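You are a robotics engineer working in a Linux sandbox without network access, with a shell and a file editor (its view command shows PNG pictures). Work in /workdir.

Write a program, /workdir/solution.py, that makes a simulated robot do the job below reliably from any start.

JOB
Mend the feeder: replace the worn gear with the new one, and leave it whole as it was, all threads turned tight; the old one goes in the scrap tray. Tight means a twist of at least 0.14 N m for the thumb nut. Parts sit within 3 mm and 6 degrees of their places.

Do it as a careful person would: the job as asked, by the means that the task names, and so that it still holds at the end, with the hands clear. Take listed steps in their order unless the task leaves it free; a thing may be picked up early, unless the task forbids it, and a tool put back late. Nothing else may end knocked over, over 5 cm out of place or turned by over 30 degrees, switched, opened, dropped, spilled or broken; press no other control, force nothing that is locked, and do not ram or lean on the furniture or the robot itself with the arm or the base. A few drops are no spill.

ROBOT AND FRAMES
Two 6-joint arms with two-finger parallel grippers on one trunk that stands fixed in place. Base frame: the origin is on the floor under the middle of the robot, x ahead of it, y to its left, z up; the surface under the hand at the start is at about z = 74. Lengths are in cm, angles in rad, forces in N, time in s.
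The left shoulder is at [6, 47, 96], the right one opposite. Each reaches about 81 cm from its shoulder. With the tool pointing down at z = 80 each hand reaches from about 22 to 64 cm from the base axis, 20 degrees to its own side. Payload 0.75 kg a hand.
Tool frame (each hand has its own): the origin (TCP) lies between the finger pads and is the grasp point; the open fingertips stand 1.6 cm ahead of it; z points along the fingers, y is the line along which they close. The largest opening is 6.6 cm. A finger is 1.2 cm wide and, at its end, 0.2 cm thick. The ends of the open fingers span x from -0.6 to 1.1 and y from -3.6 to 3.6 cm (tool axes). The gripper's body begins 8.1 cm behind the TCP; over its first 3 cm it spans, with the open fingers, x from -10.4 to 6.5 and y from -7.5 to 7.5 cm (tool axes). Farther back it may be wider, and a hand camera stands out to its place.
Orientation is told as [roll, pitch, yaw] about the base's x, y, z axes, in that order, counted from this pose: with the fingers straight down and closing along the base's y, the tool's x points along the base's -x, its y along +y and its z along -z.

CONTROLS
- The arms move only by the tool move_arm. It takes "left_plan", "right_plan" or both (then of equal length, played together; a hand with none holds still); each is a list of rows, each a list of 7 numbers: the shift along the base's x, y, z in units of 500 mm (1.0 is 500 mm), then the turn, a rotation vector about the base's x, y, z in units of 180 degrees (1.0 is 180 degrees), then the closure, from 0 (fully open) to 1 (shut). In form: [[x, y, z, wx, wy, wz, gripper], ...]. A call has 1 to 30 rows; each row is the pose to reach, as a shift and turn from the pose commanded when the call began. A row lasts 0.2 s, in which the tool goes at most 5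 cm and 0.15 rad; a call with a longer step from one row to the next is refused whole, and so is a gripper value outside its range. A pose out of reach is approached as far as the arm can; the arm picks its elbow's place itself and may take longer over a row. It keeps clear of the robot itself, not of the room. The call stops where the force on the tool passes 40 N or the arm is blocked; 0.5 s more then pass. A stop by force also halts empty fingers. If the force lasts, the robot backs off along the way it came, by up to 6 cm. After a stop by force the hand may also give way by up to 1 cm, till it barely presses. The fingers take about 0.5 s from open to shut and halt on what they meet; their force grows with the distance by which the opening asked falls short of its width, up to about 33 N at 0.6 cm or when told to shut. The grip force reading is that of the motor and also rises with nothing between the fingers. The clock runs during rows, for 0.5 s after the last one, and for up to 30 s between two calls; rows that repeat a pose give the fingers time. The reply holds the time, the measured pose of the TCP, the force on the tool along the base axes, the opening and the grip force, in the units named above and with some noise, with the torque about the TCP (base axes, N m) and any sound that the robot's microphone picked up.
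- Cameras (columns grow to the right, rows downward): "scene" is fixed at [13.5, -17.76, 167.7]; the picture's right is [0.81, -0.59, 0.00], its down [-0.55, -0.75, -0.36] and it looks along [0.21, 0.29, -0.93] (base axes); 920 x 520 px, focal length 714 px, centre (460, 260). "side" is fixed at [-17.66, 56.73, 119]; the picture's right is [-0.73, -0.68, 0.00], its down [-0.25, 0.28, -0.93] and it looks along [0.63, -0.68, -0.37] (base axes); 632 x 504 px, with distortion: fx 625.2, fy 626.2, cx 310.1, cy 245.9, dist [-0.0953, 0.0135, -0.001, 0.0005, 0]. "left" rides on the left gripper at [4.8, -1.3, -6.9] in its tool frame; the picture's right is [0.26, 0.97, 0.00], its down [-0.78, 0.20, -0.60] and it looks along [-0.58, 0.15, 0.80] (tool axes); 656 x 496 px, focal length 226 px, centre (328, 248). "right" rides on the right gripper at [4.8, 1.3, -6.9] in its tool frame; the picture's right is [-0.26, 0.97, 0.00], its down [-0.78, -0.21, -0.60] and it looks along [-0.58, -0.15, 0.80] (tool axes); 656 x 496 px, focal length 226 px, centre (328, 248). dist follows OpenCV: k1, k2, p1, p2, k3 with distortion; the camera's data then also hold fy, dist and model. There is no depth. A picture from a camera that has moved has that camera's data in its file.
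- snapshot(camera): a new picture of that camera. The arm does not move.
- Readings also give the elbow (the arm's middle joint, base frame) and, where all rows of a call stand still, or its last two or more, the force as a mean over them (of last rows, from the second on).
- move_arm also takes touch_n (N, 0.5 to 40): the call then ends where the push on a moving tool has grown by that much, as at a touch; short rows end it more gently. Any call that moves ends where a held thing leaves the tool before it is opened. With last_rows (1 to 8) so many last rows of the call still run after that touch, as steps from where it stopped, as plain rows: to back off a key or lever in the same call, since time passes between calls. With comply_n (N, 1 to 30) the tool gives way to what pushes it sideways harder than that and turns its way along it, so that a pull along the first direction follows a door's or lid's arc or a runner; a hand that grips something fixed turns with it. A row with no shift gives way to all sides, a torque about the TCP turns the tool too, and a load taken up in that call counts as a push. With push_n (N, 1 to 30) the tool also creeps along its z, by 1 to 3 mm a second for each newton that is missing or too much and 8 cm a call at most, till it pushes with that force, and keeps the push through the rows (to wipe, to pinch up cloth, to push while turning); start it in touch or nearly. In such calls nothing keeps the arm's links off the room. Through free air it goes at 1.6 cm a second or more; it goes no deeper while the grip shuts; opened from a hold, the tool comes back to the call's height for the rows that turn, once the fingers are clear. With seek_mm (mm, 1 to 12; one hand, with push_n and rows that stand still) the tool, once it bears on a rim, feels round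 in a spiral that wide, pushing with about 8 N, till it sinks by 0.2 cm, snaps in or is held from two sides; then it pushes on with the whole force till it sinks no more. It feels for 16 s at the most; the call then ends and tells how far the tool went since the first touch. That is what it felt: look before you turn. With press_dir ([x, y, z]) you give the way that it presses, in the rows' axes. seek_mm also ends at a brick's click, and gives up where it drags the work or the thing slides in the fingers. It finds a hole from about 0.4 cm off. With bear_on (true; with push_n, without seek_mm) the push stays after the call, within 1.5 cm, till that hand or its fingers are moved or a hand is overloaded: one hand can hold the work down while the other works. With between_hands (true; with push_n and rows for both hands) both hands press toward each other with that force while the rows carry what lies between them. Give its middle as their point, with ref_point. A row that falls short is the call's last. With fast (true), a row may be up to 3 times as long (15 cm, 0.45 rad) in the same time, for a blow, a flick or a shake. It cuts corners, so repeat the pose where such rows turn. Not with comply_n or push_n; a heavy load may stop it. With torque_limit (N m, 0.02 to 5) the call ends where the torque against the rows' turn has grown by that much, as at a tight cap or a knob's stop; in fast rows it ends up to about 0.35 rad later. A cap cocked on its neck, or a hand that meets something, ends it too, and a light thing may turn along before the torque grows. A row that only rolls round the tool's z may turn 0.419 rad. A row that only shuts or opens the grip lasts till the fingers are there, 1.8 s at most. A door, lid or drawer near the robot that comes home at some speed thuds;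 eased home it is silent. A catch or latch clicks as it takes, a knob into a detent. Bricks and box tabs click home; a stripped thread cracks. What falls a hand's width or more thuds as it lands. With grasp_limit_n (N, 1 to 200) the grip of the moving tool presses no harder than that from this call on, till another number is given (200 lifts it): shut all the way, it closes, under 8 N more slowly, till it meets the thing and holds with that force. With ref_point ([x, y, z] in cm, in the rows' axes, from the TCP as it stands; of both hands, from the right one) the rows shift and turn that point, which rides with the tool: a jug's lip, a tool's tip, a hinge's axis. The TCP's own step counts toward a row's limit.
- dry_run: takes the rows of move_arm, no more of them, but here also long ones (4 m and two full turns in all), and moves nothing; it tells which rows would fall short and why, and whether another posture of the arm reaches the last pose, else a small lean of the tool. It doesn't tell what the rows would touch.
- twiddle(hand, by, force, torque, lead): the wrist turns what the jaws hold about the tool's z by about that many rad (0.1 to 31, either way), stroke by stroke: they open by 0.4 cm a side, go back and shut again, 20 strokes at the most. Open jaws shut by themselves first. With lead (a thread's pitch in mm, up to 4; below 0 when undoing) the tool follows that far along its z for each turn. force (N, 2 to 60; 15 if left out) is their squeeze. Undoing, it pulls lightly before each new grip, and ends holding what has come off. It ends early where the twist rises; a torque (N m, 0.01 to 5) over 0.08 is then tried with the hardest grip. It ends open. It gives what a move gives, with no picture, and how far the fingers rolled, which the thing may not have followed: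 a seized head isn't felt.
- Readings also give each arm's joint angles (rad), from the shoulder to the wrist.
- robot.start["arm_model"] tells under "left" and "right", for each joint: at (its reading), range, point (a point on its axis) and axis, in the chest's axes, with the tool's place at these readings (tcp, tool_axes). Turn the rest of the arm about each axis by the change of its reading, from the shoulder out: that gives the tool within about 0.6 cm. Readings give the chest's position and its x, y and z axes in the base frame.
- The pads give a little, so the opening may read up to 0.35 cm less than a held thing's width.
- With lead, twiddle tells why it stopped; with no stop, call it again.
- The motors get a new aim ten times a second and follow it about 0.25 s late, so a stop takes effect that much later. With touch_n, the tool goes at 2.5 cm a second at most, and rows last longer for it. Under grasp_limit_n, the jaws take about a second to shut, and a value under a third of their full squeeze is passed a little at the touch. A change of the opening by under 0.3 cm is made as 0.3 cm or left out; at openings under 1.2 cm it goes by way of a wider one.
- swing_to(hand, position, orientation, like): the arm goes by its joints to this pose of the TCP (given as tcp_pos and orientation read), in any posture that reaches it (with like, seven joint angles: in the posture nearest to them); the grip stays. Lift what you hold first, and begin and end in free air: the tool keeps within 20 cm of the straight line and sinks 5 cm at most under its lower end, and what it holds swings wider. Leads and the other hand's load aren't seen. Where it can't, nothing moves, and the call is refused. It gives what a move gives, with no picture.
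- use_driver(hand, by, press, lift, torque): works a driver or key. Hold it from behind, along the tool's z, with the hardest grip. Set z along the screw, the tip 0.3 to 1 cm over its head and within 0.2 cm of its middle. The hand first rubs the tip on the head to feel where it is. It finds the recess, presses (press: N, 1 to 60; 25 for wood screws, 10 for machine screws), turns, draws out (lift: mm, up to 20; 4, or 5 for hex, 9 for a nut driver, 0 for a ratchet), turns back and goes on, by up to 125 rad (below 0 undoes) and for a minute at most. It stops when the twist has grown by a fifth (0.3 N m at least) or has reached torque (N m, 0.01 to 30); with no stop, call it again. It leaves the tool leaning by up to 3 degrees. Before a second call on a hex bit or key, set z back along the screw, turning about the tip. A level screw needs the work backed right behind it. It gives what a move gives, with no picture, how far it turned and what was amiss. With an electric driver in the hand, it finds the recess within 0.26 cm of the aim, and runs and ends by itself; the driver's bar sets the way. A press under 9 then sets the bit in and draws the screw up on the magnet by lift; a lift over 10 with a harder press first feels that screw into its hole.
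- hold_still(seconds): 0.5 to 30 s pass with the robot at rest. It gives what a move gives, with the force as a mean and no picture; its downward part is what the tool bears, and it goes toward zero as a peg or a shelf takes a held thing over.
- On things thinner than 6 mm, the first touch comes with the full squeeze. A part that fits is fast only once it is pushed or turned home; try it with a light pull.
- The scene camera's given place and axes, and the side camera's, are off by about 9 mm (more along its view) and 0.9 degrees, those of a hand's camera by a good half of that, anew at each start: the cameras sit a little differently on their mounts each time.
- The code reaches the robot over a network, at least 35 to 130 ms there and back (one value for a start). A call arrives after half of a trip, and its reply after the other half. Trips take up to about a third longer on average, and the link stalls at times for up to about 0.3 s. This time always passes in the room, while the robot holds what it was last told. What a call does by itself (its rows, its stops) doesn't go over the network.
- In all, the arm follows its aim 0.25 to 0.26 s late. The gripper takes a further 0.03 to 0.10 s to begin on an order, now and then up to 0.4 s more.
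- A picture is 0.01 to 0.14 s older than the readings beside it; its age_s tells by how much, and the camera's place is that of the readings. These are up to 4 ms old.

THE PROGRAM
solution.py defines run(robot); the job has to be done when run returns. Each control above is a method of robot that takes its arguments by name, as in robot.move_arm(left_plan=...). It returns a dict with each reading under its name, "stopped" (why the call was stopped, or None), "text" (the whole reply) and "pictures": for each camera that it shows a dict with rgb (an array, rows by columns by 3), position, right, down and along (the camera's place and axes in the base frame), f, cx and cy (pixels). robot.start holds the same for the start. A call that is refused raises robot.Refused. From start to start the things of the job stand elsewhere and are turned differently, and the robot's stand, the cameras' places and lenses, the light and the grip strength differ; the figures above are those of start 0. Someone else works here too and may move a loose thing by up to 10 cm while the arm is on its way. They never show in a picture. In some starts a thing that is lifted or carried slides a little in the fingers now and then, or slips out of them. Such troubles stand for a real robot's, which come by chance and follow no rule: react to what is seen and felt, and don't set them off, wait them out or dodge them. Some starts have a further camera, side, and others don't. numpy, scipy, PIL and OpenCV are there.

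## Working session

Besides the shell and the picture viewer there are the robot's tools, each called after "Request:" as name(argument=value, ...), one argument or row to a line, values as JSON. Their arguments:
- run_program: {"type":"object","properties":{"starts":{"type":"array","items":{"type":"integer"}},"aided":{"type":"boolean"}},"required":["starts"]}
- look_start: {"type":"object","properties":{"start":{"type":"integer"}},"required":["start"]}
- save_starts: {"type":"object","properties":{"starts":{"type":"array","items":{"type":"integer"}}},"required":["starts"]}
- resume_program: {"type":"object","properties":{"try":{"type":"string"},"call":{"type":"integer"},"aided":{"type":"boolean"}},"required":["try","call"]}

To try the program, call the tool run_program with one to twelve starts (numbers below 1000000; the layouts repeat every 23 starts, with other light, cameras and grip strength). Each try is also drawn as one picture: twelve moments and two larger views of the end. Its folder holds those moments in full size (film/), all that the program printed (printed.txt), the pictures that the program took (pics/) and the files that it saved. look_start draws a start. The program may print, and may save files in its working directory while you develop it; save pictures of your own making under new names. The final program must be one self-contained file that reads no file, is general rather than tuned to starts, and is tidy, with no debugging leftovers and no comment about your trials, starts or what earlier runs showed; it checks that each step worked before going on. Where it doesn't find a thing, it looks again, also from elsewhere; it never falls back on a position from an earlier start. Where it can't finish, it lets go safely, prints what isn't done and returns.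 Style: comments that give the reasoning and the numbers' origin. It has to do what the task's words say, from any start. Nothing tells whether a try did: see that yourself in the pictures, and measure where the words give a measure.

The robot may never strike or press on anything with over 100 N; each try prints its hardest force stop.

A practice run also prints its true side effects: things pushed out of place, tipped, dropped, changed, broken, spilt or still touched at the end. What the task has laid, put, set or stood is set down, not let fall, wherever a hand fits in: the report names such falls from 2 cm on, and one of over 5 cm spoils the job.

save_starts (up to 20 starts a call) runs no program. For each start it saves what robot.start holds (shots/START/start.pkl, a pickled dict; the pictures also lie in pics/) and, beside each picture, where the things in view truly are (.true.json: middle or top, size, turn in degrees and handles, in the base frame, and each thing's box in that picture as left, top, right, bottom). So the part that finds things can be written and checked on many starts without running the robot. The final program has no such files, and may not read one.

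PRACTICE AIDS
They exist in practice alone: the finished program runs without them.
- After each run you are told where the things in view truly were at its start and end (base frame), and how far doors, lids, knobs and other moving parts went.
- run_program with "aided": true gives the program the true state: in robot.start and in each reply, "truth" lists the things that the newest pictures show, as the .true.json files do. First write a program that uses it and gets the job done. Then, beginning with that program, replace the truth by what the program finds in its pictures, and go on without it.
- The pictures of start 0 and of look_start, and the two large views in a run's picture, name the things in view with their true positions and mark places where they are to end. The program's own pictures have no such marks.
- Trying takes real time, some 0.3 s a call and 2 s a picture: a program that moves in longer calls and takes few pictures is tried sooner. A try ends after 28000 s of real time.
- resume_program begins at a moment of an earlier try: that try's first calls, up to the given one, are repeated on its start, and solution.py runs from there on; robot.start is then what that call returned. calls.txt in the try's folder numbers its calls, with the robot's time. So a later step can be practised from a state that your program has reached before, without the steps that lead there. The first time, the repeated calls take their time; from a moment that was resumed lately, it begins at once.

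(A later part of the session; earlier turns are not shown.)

```bash
cd /workdir; sed -n 1,330p src/50_job.py
```

```text
# ---------------------------------------------------------------- the job

CARRY = 11.4        # height of fingertips or a part's foot on the way: the whole feeder is 10 high
PAD = 0.25          # the middle of the pads' ends lies this far along the tool's x
TEETH = 1.94        # what the fingers read on a gear's teeth
LEAN = 38 * DEG     # leaned so far, the gripper's body is 1.5 cm over the bench
ASKEW = 10 * DEG    # a part that is so far off the fingers' axis would jam on its pin
PITCH = 0.08        # of the nut's thread
ASKED = 0.14        # N m on the nut
TIGHT = 0.21        # what it is turned to, as readings scatter by 0.03


def title(name):
    return PARTS[name].title if name in PARTS else 'scrap tray'


class Job:
    """Knows where everything is, and moves the parts one at a time.

    Places count from the feeder as the scene camera first shows it; each hand learns its own
    errors against that. A part is in `mounted`, in `loose`, in a hand, or else has to be sought.
    """

    def __init__(self, robot):
        _J['job'] = self; robot = SPY(robot)  #dbg
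        self.robot = robot
        self.hands = [Hand(robot, 'left'), Hand(robot, 'right')]
        self.active = None
        self.mounted, self.loose = ['worn', 'cover', 'nut', 'wheel'], {}
        self.last_seen, self.laid_with = {}, {}
        self.tried = []         # the tool's poses in the tries to take the part that is now wanted
        self.blocked = []       # where a part could not be laid
        self.upset = None       # the thing with which a step has just gone wrong
        self.tight = self.snapped = False
        self.thread = 0.0       # how far the nut has been undone, rad
        self.twists = []        # what the wrist has read in running it down

    # ---- what is where

    def feeder_model(self, sharp=('cover',)):
        return FRAME + [Solid(piece.stuff, piece.points + PARTS[name].seat, piece.sharp and name in sharp)
                        for name in self.mounted for piece in solids(MODEL[name])]

    def bodies(self, but=None):
        """Everything on the bench as (model, pose)."""
        bodies = [(FRAME, self.feeder)] + [(MODEL[name], self.seat(name)) for name in self.mounted if name != but]
        return bodies + [(MODEL[name], pose) for name, pose in self.loose.items() if name != but]

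    def seat(self, name, height=None):
        x, y, z = PARTS[name].seat
        return self.feeder @ Pose([x, y, z if height is None else height])

    def forget(self, name):
        self.loose.pop(name, None)
        if name in self.mounted:
            self.mounted.remove(name)

    def survey(self):
        """A scene picture with both arms out of the way."""
        self.use(None)
        view = View(self.robot.snapshot(camera='scene')['pictures']['scene'])
        self.bench = Bench(view)
        KEEP('scene', view)  #dbg
        return view

    def find_feeder(self):
        """Look for the feeder with the scene camera, then with each hand's from over its half of the bench."""
        model = self.feeder_model(sharp=('cover', 'wheel'))
        for hand in (None, None, *self.hands):
            view = self.first_view = self.survey()
            self.first_bench, self.active, others = self.bench, hand, ()
            if hand:
                hand.travel(pointing_down([42, 8 * hand.sign, BENCH + 26]))
                view, others = hand.look(), hand.in_the_way()
                KEEP('feeder', view, hand)  #dbg
            found = scan(view, self.bench, model, turns(360, 15), others)
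            merit, pose = max(found, key=itemgetter(0), default=(0, None))
            LOG('feeder', merit, pose and pose.p, pose and pose.yaw / DEG)  #dbg
            if merit > 0.55:    # the feeder scores 0.7 or more, other things under 0.4
                self.feeder = upright([*pose.p[:2], BENCH], pose.yaw)
                self.homes = dict(feeder=(self.feeder.p, 11))       # places with a radius: see may_hold
                self.last_seen = dict(tray=self.feeder.p, new=self.feeder.p)
                return
        raise Trouble('the feeder is not to be seen')

    def may_hold(self, place):
        """Whether a thing of the job can be here: not amid what else stood on the bench at first."""
        near = [length((place - known)[:2]) < reach for known, reach in self.homes.values()]
        return len(near) < 3 or any(near) or self.first_bench.room[self.first_bench.cell(place)] > 0.5

    def shade_fits(self, view, name, pose):
        pixel = view.project(pose @ middle_of(MODEL[name]) + 0.4 * UP)
        shade = np.median(tint(cv2.getRectSubPix(view.smooth, (9, 9), tuple(pixel)))[..., 2]) - self.bench.colour[2]
        darkest, brightest = SHADES.get(name, (-np.inf, np.inf))
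        return darkest < shade < brightest

    def shows(self, view, name):
        """Whether a scene picture has a loose thing at its place: it matches by over 0.65, bare bench by under 0.45."""
        outline = Outline(view, MODEL[name], self.loose[name], self.bodies(but=name), fine=False)
        return outline.match(view, 4).max() > 0.55 and self.shade_fits(view, name, self.loose[name])

    def missing(self, view):
        """The loose things that a scene picture doesn't show at their places. They will have to be sought."""
        gone = [name for name in self.loose if not self.shows(view, name)]
        LOG('gone', gone)  #dbg
        for name in gone:
            self.forget(name)
        return gone

    def tried_at(self, place):
        return [tool for tool in self.tried if length((tool @ [0, 0, TIP] - place)[:2]) < 1.8]

    def sight(self, name, view, others, earlier=None):
        """Take the likeliest place of a thing in a view: near where it last was, and not where it was sought in vain.

        What was not there in an earlier scene picture is likelier still, and may be lying on its side.
        """
        last, rests = self.last_seen[name], turns(dict(tray=90, cover=180).get(name, 1), 10)
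        found = scan(view, self.bench, MODEL[name], rests, others)
        if earlier:
            rests += [resting(name, np.pi / 2, rest.yaw) for rest in turns(360, 30) if name in FALLEN]
            fresh = scan(view.changed_since(earlier), self.bench, MODEL[name], rests, others)
            found += [(merit + 0.15, pose) for merit, pose in fresh]
            found = [(merit, pose) for merit, pose in found if self.shade_fits(view, name, pose)]
        found = [(merit - np.interp(length((pose.p - last)[:2]), [0, 20, 60], [0, 0.08, 1])
                  - 0.15 * len(self.tried_at(pose.p)), pose)
                 for merit, pose in found if self.may_hold(pose.p)]
        merit, pose = max(found, key=itemgetter(0), default=(0, None))
        LOG('sight', name, [f'{m:.2f} {(p.p - self.feeder.p)[:2]}' for m, p in sorted(found, key=lambda e: -e[0])[:5]])  #dbg
        if merit < 0.45:    # a doubtful place is worth the close look that comes before any grasp
            return False
        pose = upright([*(pose @ middle_of(MODEL[name]))[:2], BENCH], pose.yaw)
        # A part with no bare bench round it lies in the dish or the tray.
        around = pose @ (2.5 * np.array([rest.R[0] for rest in turns(360, 30)]))
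        if name != 'tray' and self.bench.bare[self.bench.cell(around)].mean() < 0.2:
            pose = Pose(view.onto_level(pose.p, BENCH + FLOOR), pose.R)
        self.loose[name] = pose
        if name in ('tray', 'new'):
            self.homes.setdefault(name, (pose.p, 7))
        self.last_seen[name] = pose.p
        TRUTH(name, pose)  #dbg
        return True

    def seek(self, name):
        """Look for a thing with the scene camera, then with a hand's from three sides of its last place.

        A falling part may have knocked others away. Those are sought first, lest they be taken for it.
        """
        view = self.survey()
        if self.missing(view) or self.sight(name, view, self.bodies(), self.first_view):
            return
        last = self.last_seen[name]
        hand = self.choose(last, self.worker, 6 * DEG)
        self.use(hand)
        hand.set_opening(OPENING)
        for yaw in np.array([0, -90, 90]) * DEG:
            above = pointing_down([*last[:2], BENCH + 19], yaw) @ Pose([3, 0, 0])
            self.approach(hand, hand.leaned(above)[0], 0)
            if self.sight(name, self.see(hand), self.bodies() + hand.in_the_way()):
                return
        failure = Mishap if self.tried else Trouble     # places that were given up get another chance
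        self.tried = []
        raise failure(f'the {title(name)} is not to be seen')

    def see(self, hand):
        """A hand picture, from which the hand's errors and the sit of its load are brought up to date."""
        view = hand.look()
        hand.see_fixed(view, self.feeder_model(), self.feeder, [(MODEL[name], at) for name, at in self.loose.items()])
        if hand.held:
            hand.see_held(view, self.bodies())
            TRUTH(hand.held, hand.pose @ hand.grip)  #dbg
        KEEP(CALLER(hand), view, hand)  #dbg
        return view

    def spot(self, hand, view, name, reach):
        """Find a loose thing in a hand picture, near where it should be."""
        expected, others = self.loose.pop(name), self.bodies() + hand.in_the_way()
        pose, merit = make_out(view, name, expected, others, reach)
        LOG('spot', name, merit, 'tilt', pose.tilt / DEG, pose.p - self.feeder.p, 'moved', pose.p - expected.p)  #dbg
        TRUTH(name, pose)  #dbg
        if merit < THERE:
            raise Mishap(f'the {title(name)} is not where it was')
        self.loose[name], self.last_seen[name] = pose, pose.p

    def sits(self, hand, view, name, height):
        """How far a part is seen over this height on its pin; None if it isn't seen there."""
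        place, others = self.seat(name, height), self.bodies(but=name) + hand.in_the_way()
        starts = [place.shifted(UP * dz) for dz in (0, 0.4, -0.4)]
        fit = fit_part(view, name, starts, place, [0.05, 0.05, 0.5, 0.02, 0.02, 0.08], others)
        LOG('sits', name, fit.merit, fit.count, fit.pose.p - place.p)  #dbg
        TRUTH(name, fit.pose)  #dbg
        return fit.pose.p[2] - place.p[2] if fit.merit > THERE else None

    # ---- getting about

    def use(self, hand):
        """Only one arm is over the work at a time; the other waits at its own side, out of the scene picture."""
        if self.active not in (None, hand):
            rest = self.active
            rest.travel(rest.pose.shifted(UP * max(0, CARRY + 6 - rest.height)), self.parked(rest))
            rest.swing(rest.command)
        self.active = hand
        if hand and not hand.calibrated:
            self.calibrate(hand)

    @staticmethod
    def parked(hand):
        return pointing_down([28, 45 * hand.sign, 100])

    def calibrate(self, hand):
        """Look at the fingers and the feeder from well above, then closer."""
        for back, aside, height in ((6, 0, 18), (9, 4, 20), (5, -3, 16), (10, 0, 24)):
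            hand.set_opening(OPENING)
            hand.travel(pointing_down(self.feeder.p + [-back, aside * hand.sign, height]))
            view = hand.look()
            known = hand.see_fingers(view) and hand.see_fixed(view, self.feeder_model(), self.feeder)
            KEEP('calib', view, hand)  #dbg
            if known:
                hand.set_opening(3.0)
                hand.see_fingers(hand.look())
                hand.travel(pointing_down(self.feeder.p + [-4, 0, CARRY + TIP + 0.5]))
                view = hand.look()
                hand.calibrated = hand.see_fixed(view, self.feeder_model(), self.feeder)
                KEEP('calib', view, hand)  #dbg
                if hand.calibrated:
                    return
            hand.forget()
        raise Trouble(f'the {hand.side} camera does not show the feeder')

    def approach(self, hand, tool, height):
        """Go over everything to a pose, but stay so far above it."""
        def aloft(pose):
            return pose.shifted(UP * max(0, CARRY - hand.height_at(pose)))
        hand.travel(aloft(hand.pose), aloft(tool), tool.shifted(UP * height))

    def clearance(self, tool, opening, but=None):
        """The least gap round the gripper. What else shows on the bench is taken to be 3 cm high."""
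        own = gripper_points(opening)
        points, body = tool @ own, tool @ own[own[:, 2] < -5]
        high = body[:, 2] - BENCH
        gaps = [self.bench.gap(points), high.min(), np.maximum(high - 3, self.bench.room[self.bench.cell(body)]).min()]
        return min(gaps + [piece.gap(pose.inv() @ points) for model, pose in self.bodies(but)
                           for piece in solids(model) if piece.points[:, 2].max() > FLOOR])

    def stance(self, hand, tools, name, yaw, axis=UP):
        """The best of these tool poses, leaned as far as the reach asks.

        Room round the gripper counts most; then a tool along the part's axis, a lean that the pads
        can pivot with, and another side than in a try that failed; last the wished yaw. A part that is
        taken askew has to be laid down once more, which is only worth it with under 0.3 cm of room.
        """
        def room(tool):
            return self.clearance(tool, self.opening(name), but=name)

        def cost(tool):
            failed = sum(abs(wrap(tool.yaw - other.yaw)) < 50 * DEG for other in self.tried_at(tool @ [0, 0, TIP]))
            askew = np.interp(angle_between(axis, -tool.R[:, 2]), [0, ASKEW, 2 * ASKEW, np.pi], [0, 1.4, 7.2, 29.5])
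            return (np.interp(room(tool), [-5, 0, 1.5], [260, 9, 0]) + 100 * (not hand.attains(tool))
                    + askew + 12 * abs(tool.R[2, 1]) + 3 * abs(axis @ tool.R[:, 1])
                    + 5 * failed + axis[2] ** 2 * abs(wrap(tool.yaw - yaw)))

        best = min((hand.leaned(tool)[0] for tool in tools), key=cost)
        LOG('stance', name, 'yaw', best.yaw / DEG, 'lean', 180 - best.tilt / DEG, 'to axis', angle_between(axis, -best.R[:, 2]) / DEG, 'room', room(best), 'cost', cost(best))  #dbg
        if not hand.held:
            self.tried.append(best)
        # The shapes are known to some millimetres only. As the hand feels its way down, each try may dare more.
        if room(best) < -0.3 * max(len(self.tried), 1):
            raise Mishap(f'there is no room for the gripper at the {title(name)}')
        return best

    def fallen(self, name):
        return name in self.loose and self.loose[name].tilt > 20 * DEG

    def opening(self, name):
        return PARTS[name].opening + 0.6 * self.fallen(name)

    @property
    def across(self):
        """The tool's yaw at the feeder: the fingers close across the cover, clear of the posts."""
        return self.feeder.yaw - np.pi / 2

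    @staticmethod
    def grasp(name, place, yaw, pad=PAD):
        return pointing_down(place + UP * (PARTS[name].tips + TIP), yaw) @ Pose([-pad, 0, 0])

    # ---- taking

    def close_on(self, hand, name, tool):
        """Go down round a part and shut the fingers. On a gear's teeth they are too low: it is taken by its hub."""
        if not hand.slide(tool) and hand.height > hand.height_at(tool) + 0.5:
            raise Mishap(f'the fingers came down on something at the {title(name)}')
        for higher in (0, 0.3):
            hand.settle(tool.shifted(UP * higher), 0.1)
            hand.set_opening(-1)
            STATE(hand, 'shut', tool)  #dbg
            if abs(hand.width - PARTS[name].width) < 0.3 or self.fallen(name) and hand.width > 1.2:
                return
            if name not in ('worn', 'new') or abs(hand.width - TEETH) > 0.2:
                break
            hand.set_opening(PARTS[name].opening)
        raise Mishap(f'the fingers have no proper hold of the {title(name)}')

    def hold(self, hand, name, place):
        """Note that the part has come into the hand; the pads have set it square between them.

        A round part has no turn of its own: it is given the one that it would have on the feeder.
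        """
        grip, middle = hand.pose.inv() @ place, middle_of(MODEL[name])
        axis = grip.R[:, 2] * ([1, 0, 1] if abs(grip.R[1, 2]) < 0.7 else [0, 1, 0])
        R = grip.R if name == 'cover' else TOOL_DOWN @ turn(UP * np.pi / 2)
        R = turn_onto(R[:, 2], axis) @ R
        hand.held, hand.grip, hand.held_width = name, Pose(grip @ middle * [1, 0, 1] - R @ middle, R), hand.width
        self.forget(name)
        self.last_seen.pop(name, None)
        self.tried = []

    def reach_for(self, hand, name, tool):
        """Come down to just over a mounted part, looking on the way."""
        hand.set_opening(PARTS[name].opening)
        self.approach(hand, tool, 3.2)
        hand.swing(hand.command)
        self.see(hand)
        hand.slide(tool.shifted(UP * 1.6), 0.5)
        self.see(hand)

    def take_off(self, hand, name):
        place = self.seat(name)
        if name == 'nut':
```

```bash
cd /workdir; sed -n 330,740p src/50_job.py
```

```text
        if name == 'nut':
            self.unscrew(hand)
        else:
            tool = self.grasp(name, place.p, self.across)
            self.reach_for(hand, name, tool)
            self.close_on(hand, name, tool)
            self.hold(hand, name, place)
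        # Push fits let go at up to 25 N; the arm stops at 40.
        if not hand.rise(PARTS[name].entry + 0.8 - hand.height, limit=35):
            self.let_go(hand)
            self.mounted.append(name)
            raise Mishap(f'the {title(name)} does not come off')

    def grasps(self, name):
        """The ways to take a loose part. A fallen one is taken by its middle, across its axis or by its ends."""
        place, pads = self.loose[name], [PAD, 0, TIP]
        yaws = self.across + np.arange(24) * np.pi / 12
        if not self.fallen(name):
            yaws = place.yaw + np.array([-1, 1]) * np.pi / 2 if name == 'cover' else yaws
            tools = [self.grasp(name, place.p, yaw) for yaw in yaws]
            return [tool.turned(turn(tool.R[:, 1] * pitch * DEG), pads) for tool in tools for pitch in (0, -20, 20)]
        yaws = yaws if place.tilt > 170 * DEG else place.yaw + np.arange(4) * np.pi / 2
        middle, tools = place @ (middle_of(MODEL[name]) + 0.2 * UP), []
        for yaw in yaws:
            for pitch in np.linspace(-LEAN, LEAN, 9):
                tool = pointing_down(middle, yaw) @ Pose(R=turn([0, pitch, 0])) @ Pose([-PAD, 0, 0.45 - TIP])
                tips = (tool @ fingers(0)[0].points)[:, 2].min() - lowest(name, place)
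                tools.append(tool.shifted(UP * max(0.25 - tips, 0)))
        return tools

    def pick_up(self, hand, name):
        """Take a loose part, if possible just as it was laid down, so that it keeps its turn.

        It is looked at twice on the way down. If it lies otherwise than thought, the hand stays empty for a new plan.
        """
        place = self.loose[name]
        plan = self.stance(hand, self.grasps(name), name, self.laid_with.get(name, self.across), place.R[:, 2])
        hand.set_opening(self.opening(name))
        self.approach(hand, plan, 3.8)
        hand.swing(hand.command)
        for reach, height in ((45, 1.8), (15, 0)):
            self.spot(hand, self.see(hand), name, reach)
            if angle_between(self.loose[name].R[:, 2], place.R[:, 2]) > 15 * DEG:
                self.tried.pop()
                return
            tool = self.loose[name] @ place.inv() @ plan
            if height:
                if length((tool.p - hand.pose.p)[:2]) > 1.0:
                    hand.travel(tool.shifted(UP * 3.5))
                hand.slide(tool.shifted(UP * height), 0.5)
        self.close_on(hand, name, tool)
        self.hold(hand, name, self.loose[name])
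        hand.rise(0.8)

    # ---- putting

    def let_go(self, hand):
        """Open where the hand is, and draw the fingers straight up off the part. Returns where that is left."""
        name, place = hand.held, hand.pose @ hand.grip
        hand.relax()
        hand.held = None
        hand.set_opening(PARTS[name].opening)
        STATE(hand, 'open')  #dbg
        hand.rise(1.2)
        hand.travel(hand.pose.shifted(UP * 2.2))
        return place

    def set_down(self, hand, tool):
        """Lower the load till the bench or the tray bears it."""
        name = hand.held
        hand.slide(tool.shifted(UP * 0.6), 0.5)
        if hand.slide(tool.shifted(-1.2 * UP)) or hand.height > hand.height_at(tool) + 0.7:
            self.blocked.append(tool @ hand.grip.p)
            raise Mishap(f'the {title(name)} did not meet the ground where it should')
        level = lowest(name, tool @ hand.grip)
        place = self.let_go(hand)
        self.loose[name] = upright([*(place @ middle_of(MODEL[name]))[:2], level], place.yaw)
        self.last_seen[name], self.laid_with[name] = place.p, tool.yaw
        self.spot(hand, self.see(hand), name, 45)

    @staticmethod
    def laying(hand, spot, yaw, lean):
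        """The tool's pose with its load on a spot, as upright as a lean of the tool up to this makes it."""
        axis = hand.grip.R[:, 2]
        pitch = np.clip(np.arctan2(axis[0], 1e-3 - axis[2]), -lean, lean)
        R = pointing_down(spot, yaw).R @ turn([0, pitch, 0]) @ hand.grip.R
        return Pose(spot) @ grounded(hand.held, R) @ hand.grip.inv()

    def free_spots(self, name, reachers):
        """Places on the bench for a part, the best first.

        It should have 3.5 cm of room for the fingers, lie within 56 cm of these hands' shoulders so that
        they needn't lean, keep off the bench's rim and the trunk, and be near the feeder but not behind it.
        """
        grid = Bench.GRID[::4, ::4].reshape(-1, 3)
        room = self.bench.room[self.bench.cell(grid)]
        for other, at in self.loose.items():
            room = np.minimum(room, np.linalg.norm(grid - at.p, axis=1) - radius_of(MODEL[other]))
        for place in self.blocked:
            room = np.minimum(room, np.linalg.norm(grid - place, axis=1) - 2)
        room = room - radius_of(MODEL[name])
        far = np.max([np.linalg.norm((grid - hand.shoulder)[:, :2], axis=1) for hand in reachers], axis=0)
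        cost = (8 * np.maximum(3.5 - room, 0) + 1e3 * (room < 0.5) + 4 * np.maximum(far - 56, 0)
                + 2 * np.maximum(7 - self.bench.inland[self.bench.cell(grid)], 0)
                + 10 * np.maximum(TRUNK + 3.5 - grid[:, 0], 0)
                + np.linalg.norm(grid - self.feeder.p, axis=1) + np.maximum(grid[:, 0] - self.feeder.p[0], 0))
        return grid[np.argsort(cost)]

    def lay_aside(self, hand, reachers):
        """Lay the load on bare bench, where these hands can take it again with the tool upright.

        A fallen part was taken with the tool leaning one way and is laid with it leaning the other. So it
        drops onto its foot, or from its head onto its side; for that case there must be room to do this again.
        """
        name, twice = hand.held, hand.grip.tilt < 115 * DEG
        spots = self.free_spots(name, reachers)
        yaws = self.across + np.radians(sorted(range(-150, 181, 30), key=lambda angle: (angle % 90 > 0, abs(angle))))
        places = [*product(yaws, spots[:40]), *product(yaws, spots[40:240:4])]      # the best 40 cm2, then 200 more
        wishes = ((2.0, LEAN, twice), (0.7, LEAN, twice), (0.7, LEAN, False), (0.7, 0.7 * LEAN, False))
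        for (margin, lean, again), (yaw, spot) in product(wishes, places):
            tools = [self.laying(hand, spot, yaw, lean), self.laying(hand, spot, yaw, 0)]
            if again:
                tools.append(self.laying(hand, spot, yaw + np.pi, 0.75 * lean))
            if all(self.clearance(tool, PARTS[name].opening) > margin and hand.reaches(tool) for tool in tools):
                LOG('lay', name, spot - self.feeder.p, yaw / DEG, 'lean', 180 - tools[0].tilt / DEG, 'tilt', (tools[0] @ hand.grip).tilt / DEG, 'margin', margin, again, 'room', self.bench.room[self.bench.cell(spot)])  #dbg
                self.approach(hand, tools[0], 2.5)
                self.see(hand)
                self.set_down(hand, self.laying(hand, spot, yaw, lean))
                return
        raise Trouble('there is no room on the bench')

    def scrap(self, hand):
        """Stand the worn gear in the tray; in a far tray, 1.5 cm to the near side."""
        def aim(yaws):
            tray = self.loose['tray'].p + UP * FLOOR
            spot = tray + 1.5 * unit((hand.shoulder - tray) * [1, 1, 0]) * (hand.lean_at(tray) > 0)
            return self.stance(hand, [upright(spot, yaw) @ hand.grip.inv() for yaw in yaws], 'worn', self.across)

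        tool = aim(self.feeder.yaw + np.arange(24) * np.pi / 12)
        self.approach(hand, tool, 5.0)
        self.spot(hand, self.see(hand), 'tray', 45)
        tool = aim([(tool @ hand.grip).yaw])
        hand.travel(tool.shifted(UP * 2.5))
        self.set_down(hand, tool)

    def off_pin(self, hand):
        """How far the load is seen beside and over the place where it should rest.

        In touch the links give, so the readings are up to 0.4 cm low; such a picture isn't kept in mind.
        """
        name, error, doubt = hand.held, hand.error, hand.doubt
        hand.doubt = hand.widened([0.1, 0.1, 0.3])
        self.see(hand)
        miss = hand.pose @ hand.point - self.seat(name, PARTS[name].rests).p
        hand.error, hand.doubt = error, doubt
        LOG('put_on', name, 'aside', length(miss[:2]), 'over', miss[2])  #dbg
        return length(miss[:2]), miss[2]

    def put_on(self, hand):
        """Thread the load onto its pin. If it stays on the tip, the hole is felt for; then it is aimed anew."""
        name, part = hand.held, PARTS[hand.held]

        def at(height):
            return self.seat(name, height) @ upright([0, 0, 0], spin) @ hand.grip.inv()

        spin = np.pi * (abs(wrap((self.feeder @ hand.grip.inv()).yaw - self.across)) > np.pi / 2)
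        self.approach(hand, at(part.entry), 2.0)
        self.see(hand)
        for wide in (3, 4, 6):
            hand.slide(at(part.entry + 0.9))
            self.see(hand)
            hand.slide(at(part.entry + 0.35))
            hand.settle(at(part.entry + 0.35))
            hand.heard.clear()
            hand.slide(at(part.rests - 0.9), 0.25, 8)
            aside, over = self.off_pin(hand)
            if aside < 0.45 and over > 0.2:
                hand.feel(wide)
                aside, over = self.off_pin(hand)
            if aside < 0.45 and over <= 0.2:    # beside its pin, a part is 0.8 cm off at the least
                break
            hand.relax()
            hand.rise(part.entry + 1.2 - hand.height, 25)
        else:
            raise Mishap(f'the {part.title} does not go on')
        if name == 'wheel':
            hand.slide(hand.pose.shifted(-0.6 * UP), 0.25, 20, until='snap')
        self.let_go(hand)
        self.snapped = name == 'wheel' and 'snap' in hand.heard
        self.mounted.append(name)
        if self.sits(hand, self.see(hand), name, part.rests) is None:
            raise Mishap(f'the {part.title} has not stayed on')

    def press_wheel(self, hand):
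        """Press on the wheel with the shut fingers till it snaps, or bears well over the 25 N that a push fit takes."""
        top = pointing_down(self.seat('wheel').p + UP * (1.6 + TIP), self.across) @ Pose([-PAD, 0, 0])
        self.approach(hand, top, 1.5)
        hand.set_opening(0.2)
        hand.swing(hand.command)
        self.see(hand)
        hand.heard.clear()
        hand.slide(top.shifted(-1.0 * UP), 0.25, 33, until='snap')
        borne = hand.bearing
        hand.relax()
        hand.travel(top.shifted(UP * 2))
        self.snapped = 'snap' in hand.heard or borne > 33
        if not self.snapped:
            raise Mishap('the feed wheel has not snapped on')

    # ---- the thumb nut

    def nut_height(self):
        return PARTS['nut'].seat[2] + np.clip(PITCH * self.thread / (2 * np.pi), 0, 0.5)

    def grip_nut(self, hand, roll):
        """From just over the nut, roll the wrist to this angle and take the nut on the wrist's axis."""
        hand.roll(roll - hand.rolled)
        tool = self.grasp('nut', self.seat('nut', self.nut_height()).p, hand.pose.yaw, pad=0)
        self.close_on(hand, 'nut', tool)

    def release_nut(self, hand):
        hand.relax()
        hand.set_opening(PARTS['nut'].opening)

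    def unscrew(self, hand):
        """Turn the nut back stroke by stroke, till a light pull lifts it. Its 0.5 cm of thread take about seven."""
        self.reach_for(hand, 'nut', self.grasp('nut', self.seat('nut').p, self.across, pad=0))
        for _ in range(16):
            self.grip_nut(hand, -STROKE)
            start = hand.rolled
            hand.roll(STROKE - start)
            self.thread += hand.rolled - start
            STATE(hand, f'undone {self.thread:.1f}')  #dbg
            place = self.seat('nut', self.nut_height())
            held = hand.pose.inv() @ place
            if hand.rise(0.7, limit=10):
                self.hold(hand, 'nut', hand.pose @ held)
                return
            self.release_nut(hand)
        raise Trouble('the thumb nut does not come off')

    def turn_nut(self, hand, angle):
        """Turn the gripped nut clockwise, and tell the twist beyond the wrist's friction.

        That friction is the usual reading, as the nut runs freely nearly all the way.
        """
        hand.roll(-angle)
        self.thread -= angle
        self.twists.append(hand.twist)
        LOG(f'  screw #{_J["n"]} {self.thread:.2f} tw {hand.twist:.2f} over {hand.twist - np.median(self.twists[:30]):.2f} w {hand.width} B {hand.bearing:.1f} z {hand.height:.2f}')  #dbg
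        return hand.twist - np.median(self.twists[:30])

    def stroke_down(self, hand):
        """One stroke; True if it ended early on the nut's twist. Once the nut bears, that grows by 0.7 N m per rad.

        Over 0.07 N m is more than the readings' scatter, and the steps are then short. Pads that slip
        would walk off the nut after a radian, so 0.7 rad under such a twist end the stroke too.
        """
        self.grip_nut(hand, STROKE)
        hand.slide(hand.pose.shifted(-0.6 * UP), 0.1, 5)    # the thread only takes under a light push
        over, hard = [0.0] * 7, False
        while hand.rolled > 0.1 - STROKE and not hard:
            # The last stroke of undoing may have been idle, so the seat can come that much earlier.
            angle = 0.1 if max(over[-3:]) > 0.07 else 0.25 if self.thread < 2 * STROKE + 1 else 1.0
            over.append(self.turn_nut(hand, min(angle, hand.rolled + STROKE)))
            hard = np.median(over[-3:]) >= TIGHT or over[-7] > 0.07 and np.mean(over[-7:]) > 0.07
        self.release_nut(hand)
        return hard

    def screw_down(self, hand):
        """Run the nut down till it is hard to turn, see that it is down, and try its twist with a fresh grip."""
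        tool = self.grasp('nut', self.seat('nut', self.nut_height()).p, self.across, pad=0)
        self.reach_for(hand, 'nut', tool)
        if not any(self.stroke_down(hand) for _ in range(12)):
            raise Mishap('the thumb nut does not get tight')
        hand.rise(1.5)
        hand.roll(hand.sign * hand.angles_for(tool)[5] - hand.rolled)
        gap = self.sits(hand, self.see(hand), 'nut', None)
        if gap is None or gap > 0.15:
            raise Mishap('the thumb nut is hard to turn, but not down')
        self.grip_nut(hand, hand.rolled)
        self.tight = any(self.turn_nut(hand, 0.05) >= ASKED + 0.03 for _ in range(4))
        LOG('PROBE', self.twists[-1] - np.median(self.twists[:30]))  #dbg
        self.release_nut(hand)
        hand.rise(1.5)
        if not self.tight:
            raise Mishap('the thumb nut has given way when tried')

    # ---- the steps

    def choose(self, place, first, lean):
        """The hand for a place: `first`, unless it would lean more than this and the other is better off."""
        second = self.hands[first is self.hands[0]]
        return first if first.lean_at(place) <= max(lean, second.lean_at(place) + 3 * DEG) else second

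    def recover(self):
        """After a mishap, get the hand clear. A part that was on the feeder or in the hand may now be on its pin."""
        name, hand = self.upset, self.active
        if hand and hand.held:
            hand.relax()
            hand.rise(1.5, 30)
        elif hand:
            place, was_up = hand.pose.p, name not in self.last_seen
            if hand.closure == 1:
                hand.set_opening(PARTS[name].opening)
            hand.rise(1.0)
            hand.travel(hand.pose.shifted(UP * max(0, CARRY - hand.height)))
            hand.swing(hand.command)
            on_pin = was_up and hand is self.worker and length((place - self.seat(name).p)[:2]) < 5
            if on_pin:
                hand.set_opening(PARTS[name].opening)
                hand.travel(self.grasp(name, self.seat(name, CARRY).p, self.across))
                on_pin = self.sits(hand, self.see(hand), name, PARTS[name].seat[2]) is not None
            self.forget(name)
            if on_pin:
                self.mounted.append(name)
            else:
                self.last_seen.setdefault(name, place)
        self.upset = None

    def move(self, name, goal):
        """Bring a part to the 'bench', the 'tray' or the 'feeder'. What one hand can't reach, the other hands on."""
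        giver = self.choose(self.loose['tray'].p, self.worker, 12 * DEG) if goal == 'tray' else self.worker
        taker = self.worker if name in self.mounted else self.choose(self.loose[name].p, giver, 6 * DEG)
        self.use(taker)
        (self.take_off if name in self.mounted else self.pick_up)(taker, name)
        if not taker.held:
            return
        askew = taker.holds_fallen or goal == 'feeder' and taker.grip.tilt < np.pi - ASKEW
        if taker is not giver:
            self.lay_aside(taker, self.hands)
        elif goal == 'bench' or askew:
            self.lay_aside(giver, [giver])
        else:
            (self.scrap if goal == 'tray' else self.put_on)(giver)

    def fasten(self, name):
        self.use(self.worker)
        (self.screw_down if name == 'nut' else self.press_wheel)(self.worker)

    def scrapped(self):
        both = 'tray' in self.loose and 'worn' in self.loose
        return both and np.abs(self.loose['tray'].inv() @ self.loose['worn'].p)[:2].max() < 4.6

    def to_do(self):
        """What is not done yet, in its order, as (words, thing, step)."""
        held = {hand.held: hand for hand in self.hands if hand.held}
        steps = [('get clear of', self.upset, self.recover)] if self.upset else []
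        steps += [('lay down', name, partial(self.lay_aside, hand, [hand])) for name, hand in held.items()]
        steps += [('find', name, partial(self.seek, name)) for name in ('tray', 'cover', 'wheel', 'new', 'worn', 'nut')
                  if name not in [*self.mounted, *self.loose, *held]]
        stripping = 'worn' in self.mounted
        if stripping:
            steps += [('take off', name, partial(self.move, name, 'bench')) for name in self.mounted[:0:-1]]
        if not self.scrapped():
            steps.append(('scrap', 'worn', partial(self.move, 'worn', 'tray')))
        for name in ('new', 'cover', 'nut', 'wheel'):
            if stripping or name not in self.mounted:
                steps.append(('put on', name, partial(self.move, name, 'feeder')))
            if name in ('nut', 'wheel') and not (self.tight if name == 'nut' else self.snapped):
                steps.append(('fasten', name, partial(self.fasten, name)))
        return steps

    def run(self):
        for hand in self.hands:
            hand.swing(hand.angles_for(self.parked(hand)))
        self.find_feeder()
        self.worker = min(self.hands, key=lambda hand: length(self.seat('nut').p - hand.shoulder))
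        for name in ('tray', 'new'):
            self.sight(name, self.first_view, self.bodies())
        tries = Counter()
        while self.to_do() or self.missing(self.survey()):      # that last look also clears the hands
            words, name, step = self.to_do()[0]
            tries[words, name] += 1
            if tries[words, name] > 16:
                raise Trouble(f'all tries to {words} the {title(name)} have failed')
            try:
                LOG('MOVE', words, name, f'#{_J.get("n")}')  #dbg
                step()
            except (Mishap, self.robot.Refused) as mishap:
                print(f'Trying again: {mishap}.')
                LOG('MISHAP', mishap, f'#{_J.get("n")}')  #dbg
                self.upset = name
        LOG('DONE', f'#{_J.get("n")}')  #dbg

    def withdraw(self):
        """End with empty hands, clear of the work. A load that can't be laid anywhere is lowered till it is borne."""
        hand = self.active
        if hand and hand.held:
            hand.slide(hand.pose.shifted(-UP * (hand.height + 1)))
            self.let_go(hand)
        elif hand:
            hand.rise(1.0)
        self.use(None)


def run(robot):
    job = Job(robot)
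    try:
        job.run()
    except (Trouble, Mishap, robot.Refused) as trouble:
        print(f'Not finished: {trouble}.')
        print('Not done:', '; '.join(f'{words} the {title(name)}' for words, name, _ in job.to_do()))
        LOG('FAILED', trouble)  #dbg
        with suppress(Mishap, robot.Refused):
            job.withdraw()
```

```bash
cd /workdir; cat src/00_dbg.py; cat dev/ed.py; cat dev/brief.py; cat dev/elbow.py; cat dev/first.py; cat dev/x_str.py
```

```text
import pickle as _pk, numpy as _np
_np.set_printoptions(precision=2, suppress=True, linewidth=200)
_LOGF = open('log.txt', 'w') if __name__ != '__main__' and not globals().get('OFFLINE') else None
def LOG(*a):
    s = ' '.join(f'{x:.2f}' if isinstance(x, (float, _np.floating)) else str(x) for x in a)
    if _LOGF: _LOGF.write(s + '\n'); _LOGF.flush()
    else: print(s)
_N = [0]; _J = {}
NAMES = dict(wheel='feed wheel', nut='thumb nut', cover='feeder cover', worn='worn gear', new='new gear', tray='scrap tray')
def TRUE(rep, name):
    for t in rep.get('truth', []):
        if t['name'] == name: return t
def KEEP(tag, view, hand=None, **kw):
    _N[0] += 1; job = _J['job']
    d = dict(jpg=cv2.imencode('.png', view.rgb.astype('u1'))[1], f=view.f, centre=view.centre, cam=(view.pose.p, view.pose.R), truth=_J.get('truth'))
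    if getattr(job, 'feeder', None) is not None:
        d.update(F=(job.feeder.p, job.feeder.R), on=list(job.mounted), loose={k: (v.p, v.R) for k, v in job.loose.items()})
    if hand is not None:
        d.update(side=hand.side, tool=(hand.pose.p, hand.pose.R), width=hand.width, held=hand.held, q=hand.q, error=hand.error,
                 grip=None if hand.grip is None else (hand.grip.p, hand.grip.R))
    for k, v in kw.items(): d[k] = (v.p, v.R) if hasattr(v, 'R') else v
    _pk.dump(d, open(f'k{_N[0]:03d}_{tag}.pkl', 'wb'))
    LOG(f'PIC k{_N[0]:03d}_{tag}')
def TRUTH(name, pose):
    t = TRUE(dict(truth=_J.get('truth') or []), NAMES[name]); job = _J['job']
    if t and 'centre' in t and 'F0' in _J:
        h = dict(wheel=.8, nut=.69, cover=.4, worn=.99, new=.99)[name]
        c = _np.array(t['centre']) - _J['F0']
        LOG('      TRUE', name, c - [0, 0, h], 'est-true', pose @ [0, 0, h] - job.feeder.p - c, 'yaw', t['yaw'], 'tilt', t['tilt'], 'est tilt', pose.tilt / DEG)
class SPY:
    def __init__(self, robot):
        self.robot, self.start, self.Refused, self.n = robot, robot.start, robot.Refused, 0
        t = TRUE(robot.start, 'feed wheel')
        if t: _J['F0'] = _np.array([round(t['centre'][0]), round(t['centre'][1]), 74.0])
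    def __getattr__(self, name):
        def call(**kw):
            r = getattr(self.robot, name)(**kw); self.n += 1; _J['n'] = self.n
            if name == 'snapshot': _J['truth'] = r.get('truth')
            return r
        return call
def NOTE(hand, reply):
    x = [l for l in reply['text'].split('\n') if l.strip() and not l.startswith(('left', 'right', 'chest', 'time', 'stops so far'))]
    if x or reply['stopped']: LOG('NOTE', _J.get('n'), hand.side, reply['stopped'], x)
def STATE(hand, tag, goal=None):
    P = hand.pose @ hand.grip if hand.held else hand.pose @ Pose([0, 0, TIP], TOOL_DOWN)
    LOG(tag, f"#{_J.get('n')}", 'p', P.p - _J['job'].feeder.p, 'off', '' if goal is None else (P.p - goal @ hand.point)[:2], 'lean', (P.R[:2, 2] / DEG).round(1), f'B {hand.bearing:.1f}', 'F', hand.force[:2].round().astype(int),
        'tw', hand.twist, 'w', hand.width, 'q2', hand.q[2], 'lead', ((hand.command - hand.q) * 1000).round().astype(int))
def FAULT(name):
    return _J.get('fault', {}).get(name, _np.zeros(3))
def CALLER(hand):
    import sys
    f = sys._getframe(2)
    return f"{f.f_locals.get('name') or hand.held or ''}_{f.f_code.co_name}"
def sub(path, old, new, count=1):
    path = '/workdir/src/' + dict(D='00_dbg.py', G='10_geometry.py', M='20_models.py', V='30_vision.py', B='35_bench.py', H='40_hand.py', J='50_job.py').get(path, path)
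    s = open(path).read()
    assert s.count(old) >= 1, (path, old)
    assert count != 1 or s.count(old) == 1, ('many', path, old)
    open(path, 'w').write(s.replace(old, new))
def between(path, a, b, new):
    path = '/workdir/src/' + dict(D='00_dbg.py', G='10_geometry.py', M='20_models.py', V='30_vision.py', B='35_bench.py', H='40_hand.py', J='50_job.py').get(path, path)
    s = open(path).read()
    assert s.count(a) == 1, a
    i = s.index(a); j = s.index(b, i + 1) if b else len(s)
    open(path, 'w').write(s[:i] + new + s[j:])
"""brief.py NNN: verdict per start from the logs' last truth"""
import sys, glob, pickle, re, numpy as np
for r in sorted(glob.glob(f'/workdir/runs/{sys.argv[1]}_start*'), key=lambda s: int(s.split('start')[1])):
    log = open(r + '/log.txt').read()
    end = re.findall(r'^(?:DONE|FAILED).*', log, re.M)
    puts = ' '.join(f'{n}:{a}/{o}' for n, a, o in re.findall(r'^put_on (\w+) aside (\S+) over (\S+)', log, re.M))
    print('==', r.split('/')[-1], int(r.split('start')[1]) % 23, end, puts, re.findall(r'^PROBE (\S+)', log, re.M))
    for l in re.findall(r'^(?:MISHAP|NOTE).*', log, re.M):
        if not re.search(r"None \['heard: (pop|snap)'\]|since the first touch", l): print('     ', l[:170])
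import sys,glob,re,numpy as np
rows=[]
for run in sys.argv[1:]:
  for d in sorted(glob.glob(f'runs/{run}_start*')):
    try: L=open(d+'/log.txt').read()
    except: continue
    out=[]
    for key in ('take off nut','fasten nut'):
        m=re.search(r'^MOVE '+key+r'.*?(?=^MOVE|^lay |\Z)',L,re.S|re.M)
        if not m: continue
        for l in m[0].split('\n'):
            k=re.match(r'\s*(step|shut) #\d+ p \[(.*?)\] off \[(.*?)\] lean \[(.*?)\].*q2 (\S+) lead \[(.*)\]',l)
            if k: out.append((k[1]=='shut',*map(float,k[2].split()),np.hypot(*map(float,k[3].split())),np.hypot(*map(float,k[4].split())),float(k[5]),float(k[6].split()[2])))
    if not out: continue
    a=np.array(out); s=a[a[:,0]==1]
    rows.append((np.median(a[:,6]),d[5:],int(d.split('start')[1])%23,len(a),len(s),np.percentile(a[:,7],[2,50,98]).round(),s[:,3].min(),s[:,3].max(),s[:,4].max().round(2),np.median(s[:,5]).round(1),s[:,5].max().round(1)))
for r in sorted(rows,key=lambda r:r[0]): print(*r)
import sys,glob,re
for run in sys.argv[1:]:
  for d in sorted(glob.glob(f'runs/{run}_start*')):
    try: L=open(d+'/log.txt').read().split('\n')
    except: continue
    i=[k for k,l in enumerate(L) if l.startswith('MOVE fasten nut')]
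    if not i: continue
    und=[l for l in L if l.startswith('undone')]
    L=L[i[0]:]
    sh=[l for l in L if l.startswith('shut')]
    sc=[l.split() for l in L if l.startswith('  screw')]
    print(d[5:], 'undone',und[-1].split()[1], 'end',sc[-1][2], 'shut B',re.search(r'B (\S+)',sh[0])[1], 'z',re.search(r'p \[(.*?)\]',sh[0])[1].split()[2],'lead',re.search(r'lead \[(.*)\]',sh[0])[1].split()[1], '|', ' '.join(f'{s[-1]}({s[-3]})' for s in sc[:6]))


def run(robot):
    job = Job(robot)
    for hand in job.hands:
        hand.swing(hand.angles_for(job.parked(hand)))
    job.find_feeder()
    hand = job.hands[0]
    job.use(hand)
    send = hand.send
    for back in (0, 2.3, 4.5):
        goal = job.grasp('nut', job.seat('nut', 12).p + back * unit([-40, 45, 0]), job.across, pad=0)
        for mode in ('rows', 'swing'):
            hand.send = send
            hand.travel(goal.shifted(UP * 2), goal)
            hand.swing(hand.command)
            if mode == 'swing':
                hand.send = lambda commands: hand.swing(commands[-1]) or True
            LOG('MODE', mode, back)
            out = []
            for rise in (-.3, -.3, -.3, .3, .3, -.02, 0, .3, 0, -.3, -.3, 0, .2, -.2):
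                z, t = hand.height, hand.reply['time_s']
                if rise:
                    hand.step(goal, rise)
                else:
                    send([hand.command] * 5)
                lead = ((hand.command - hand.q) * 1000).round().astype(int)
                miss = length((hand.pose @ hand.point - goal @ hand.point)[:2])
                out.append(f'{rise:+.2f}>{hand.height - z:+.2f} m{miss:.2f} [{lead[1]} {lead[2]}] B{hand.bearing:.0f} t{hand.reply["time_s"] - t:.1f}')
            print(mode, back, f'q2 {hand.q[2]:.2f}')
            print('\n'.join('   ' + ' | '.join(out[i:i + 4]) for i in range(0, len(out), 4)))
```

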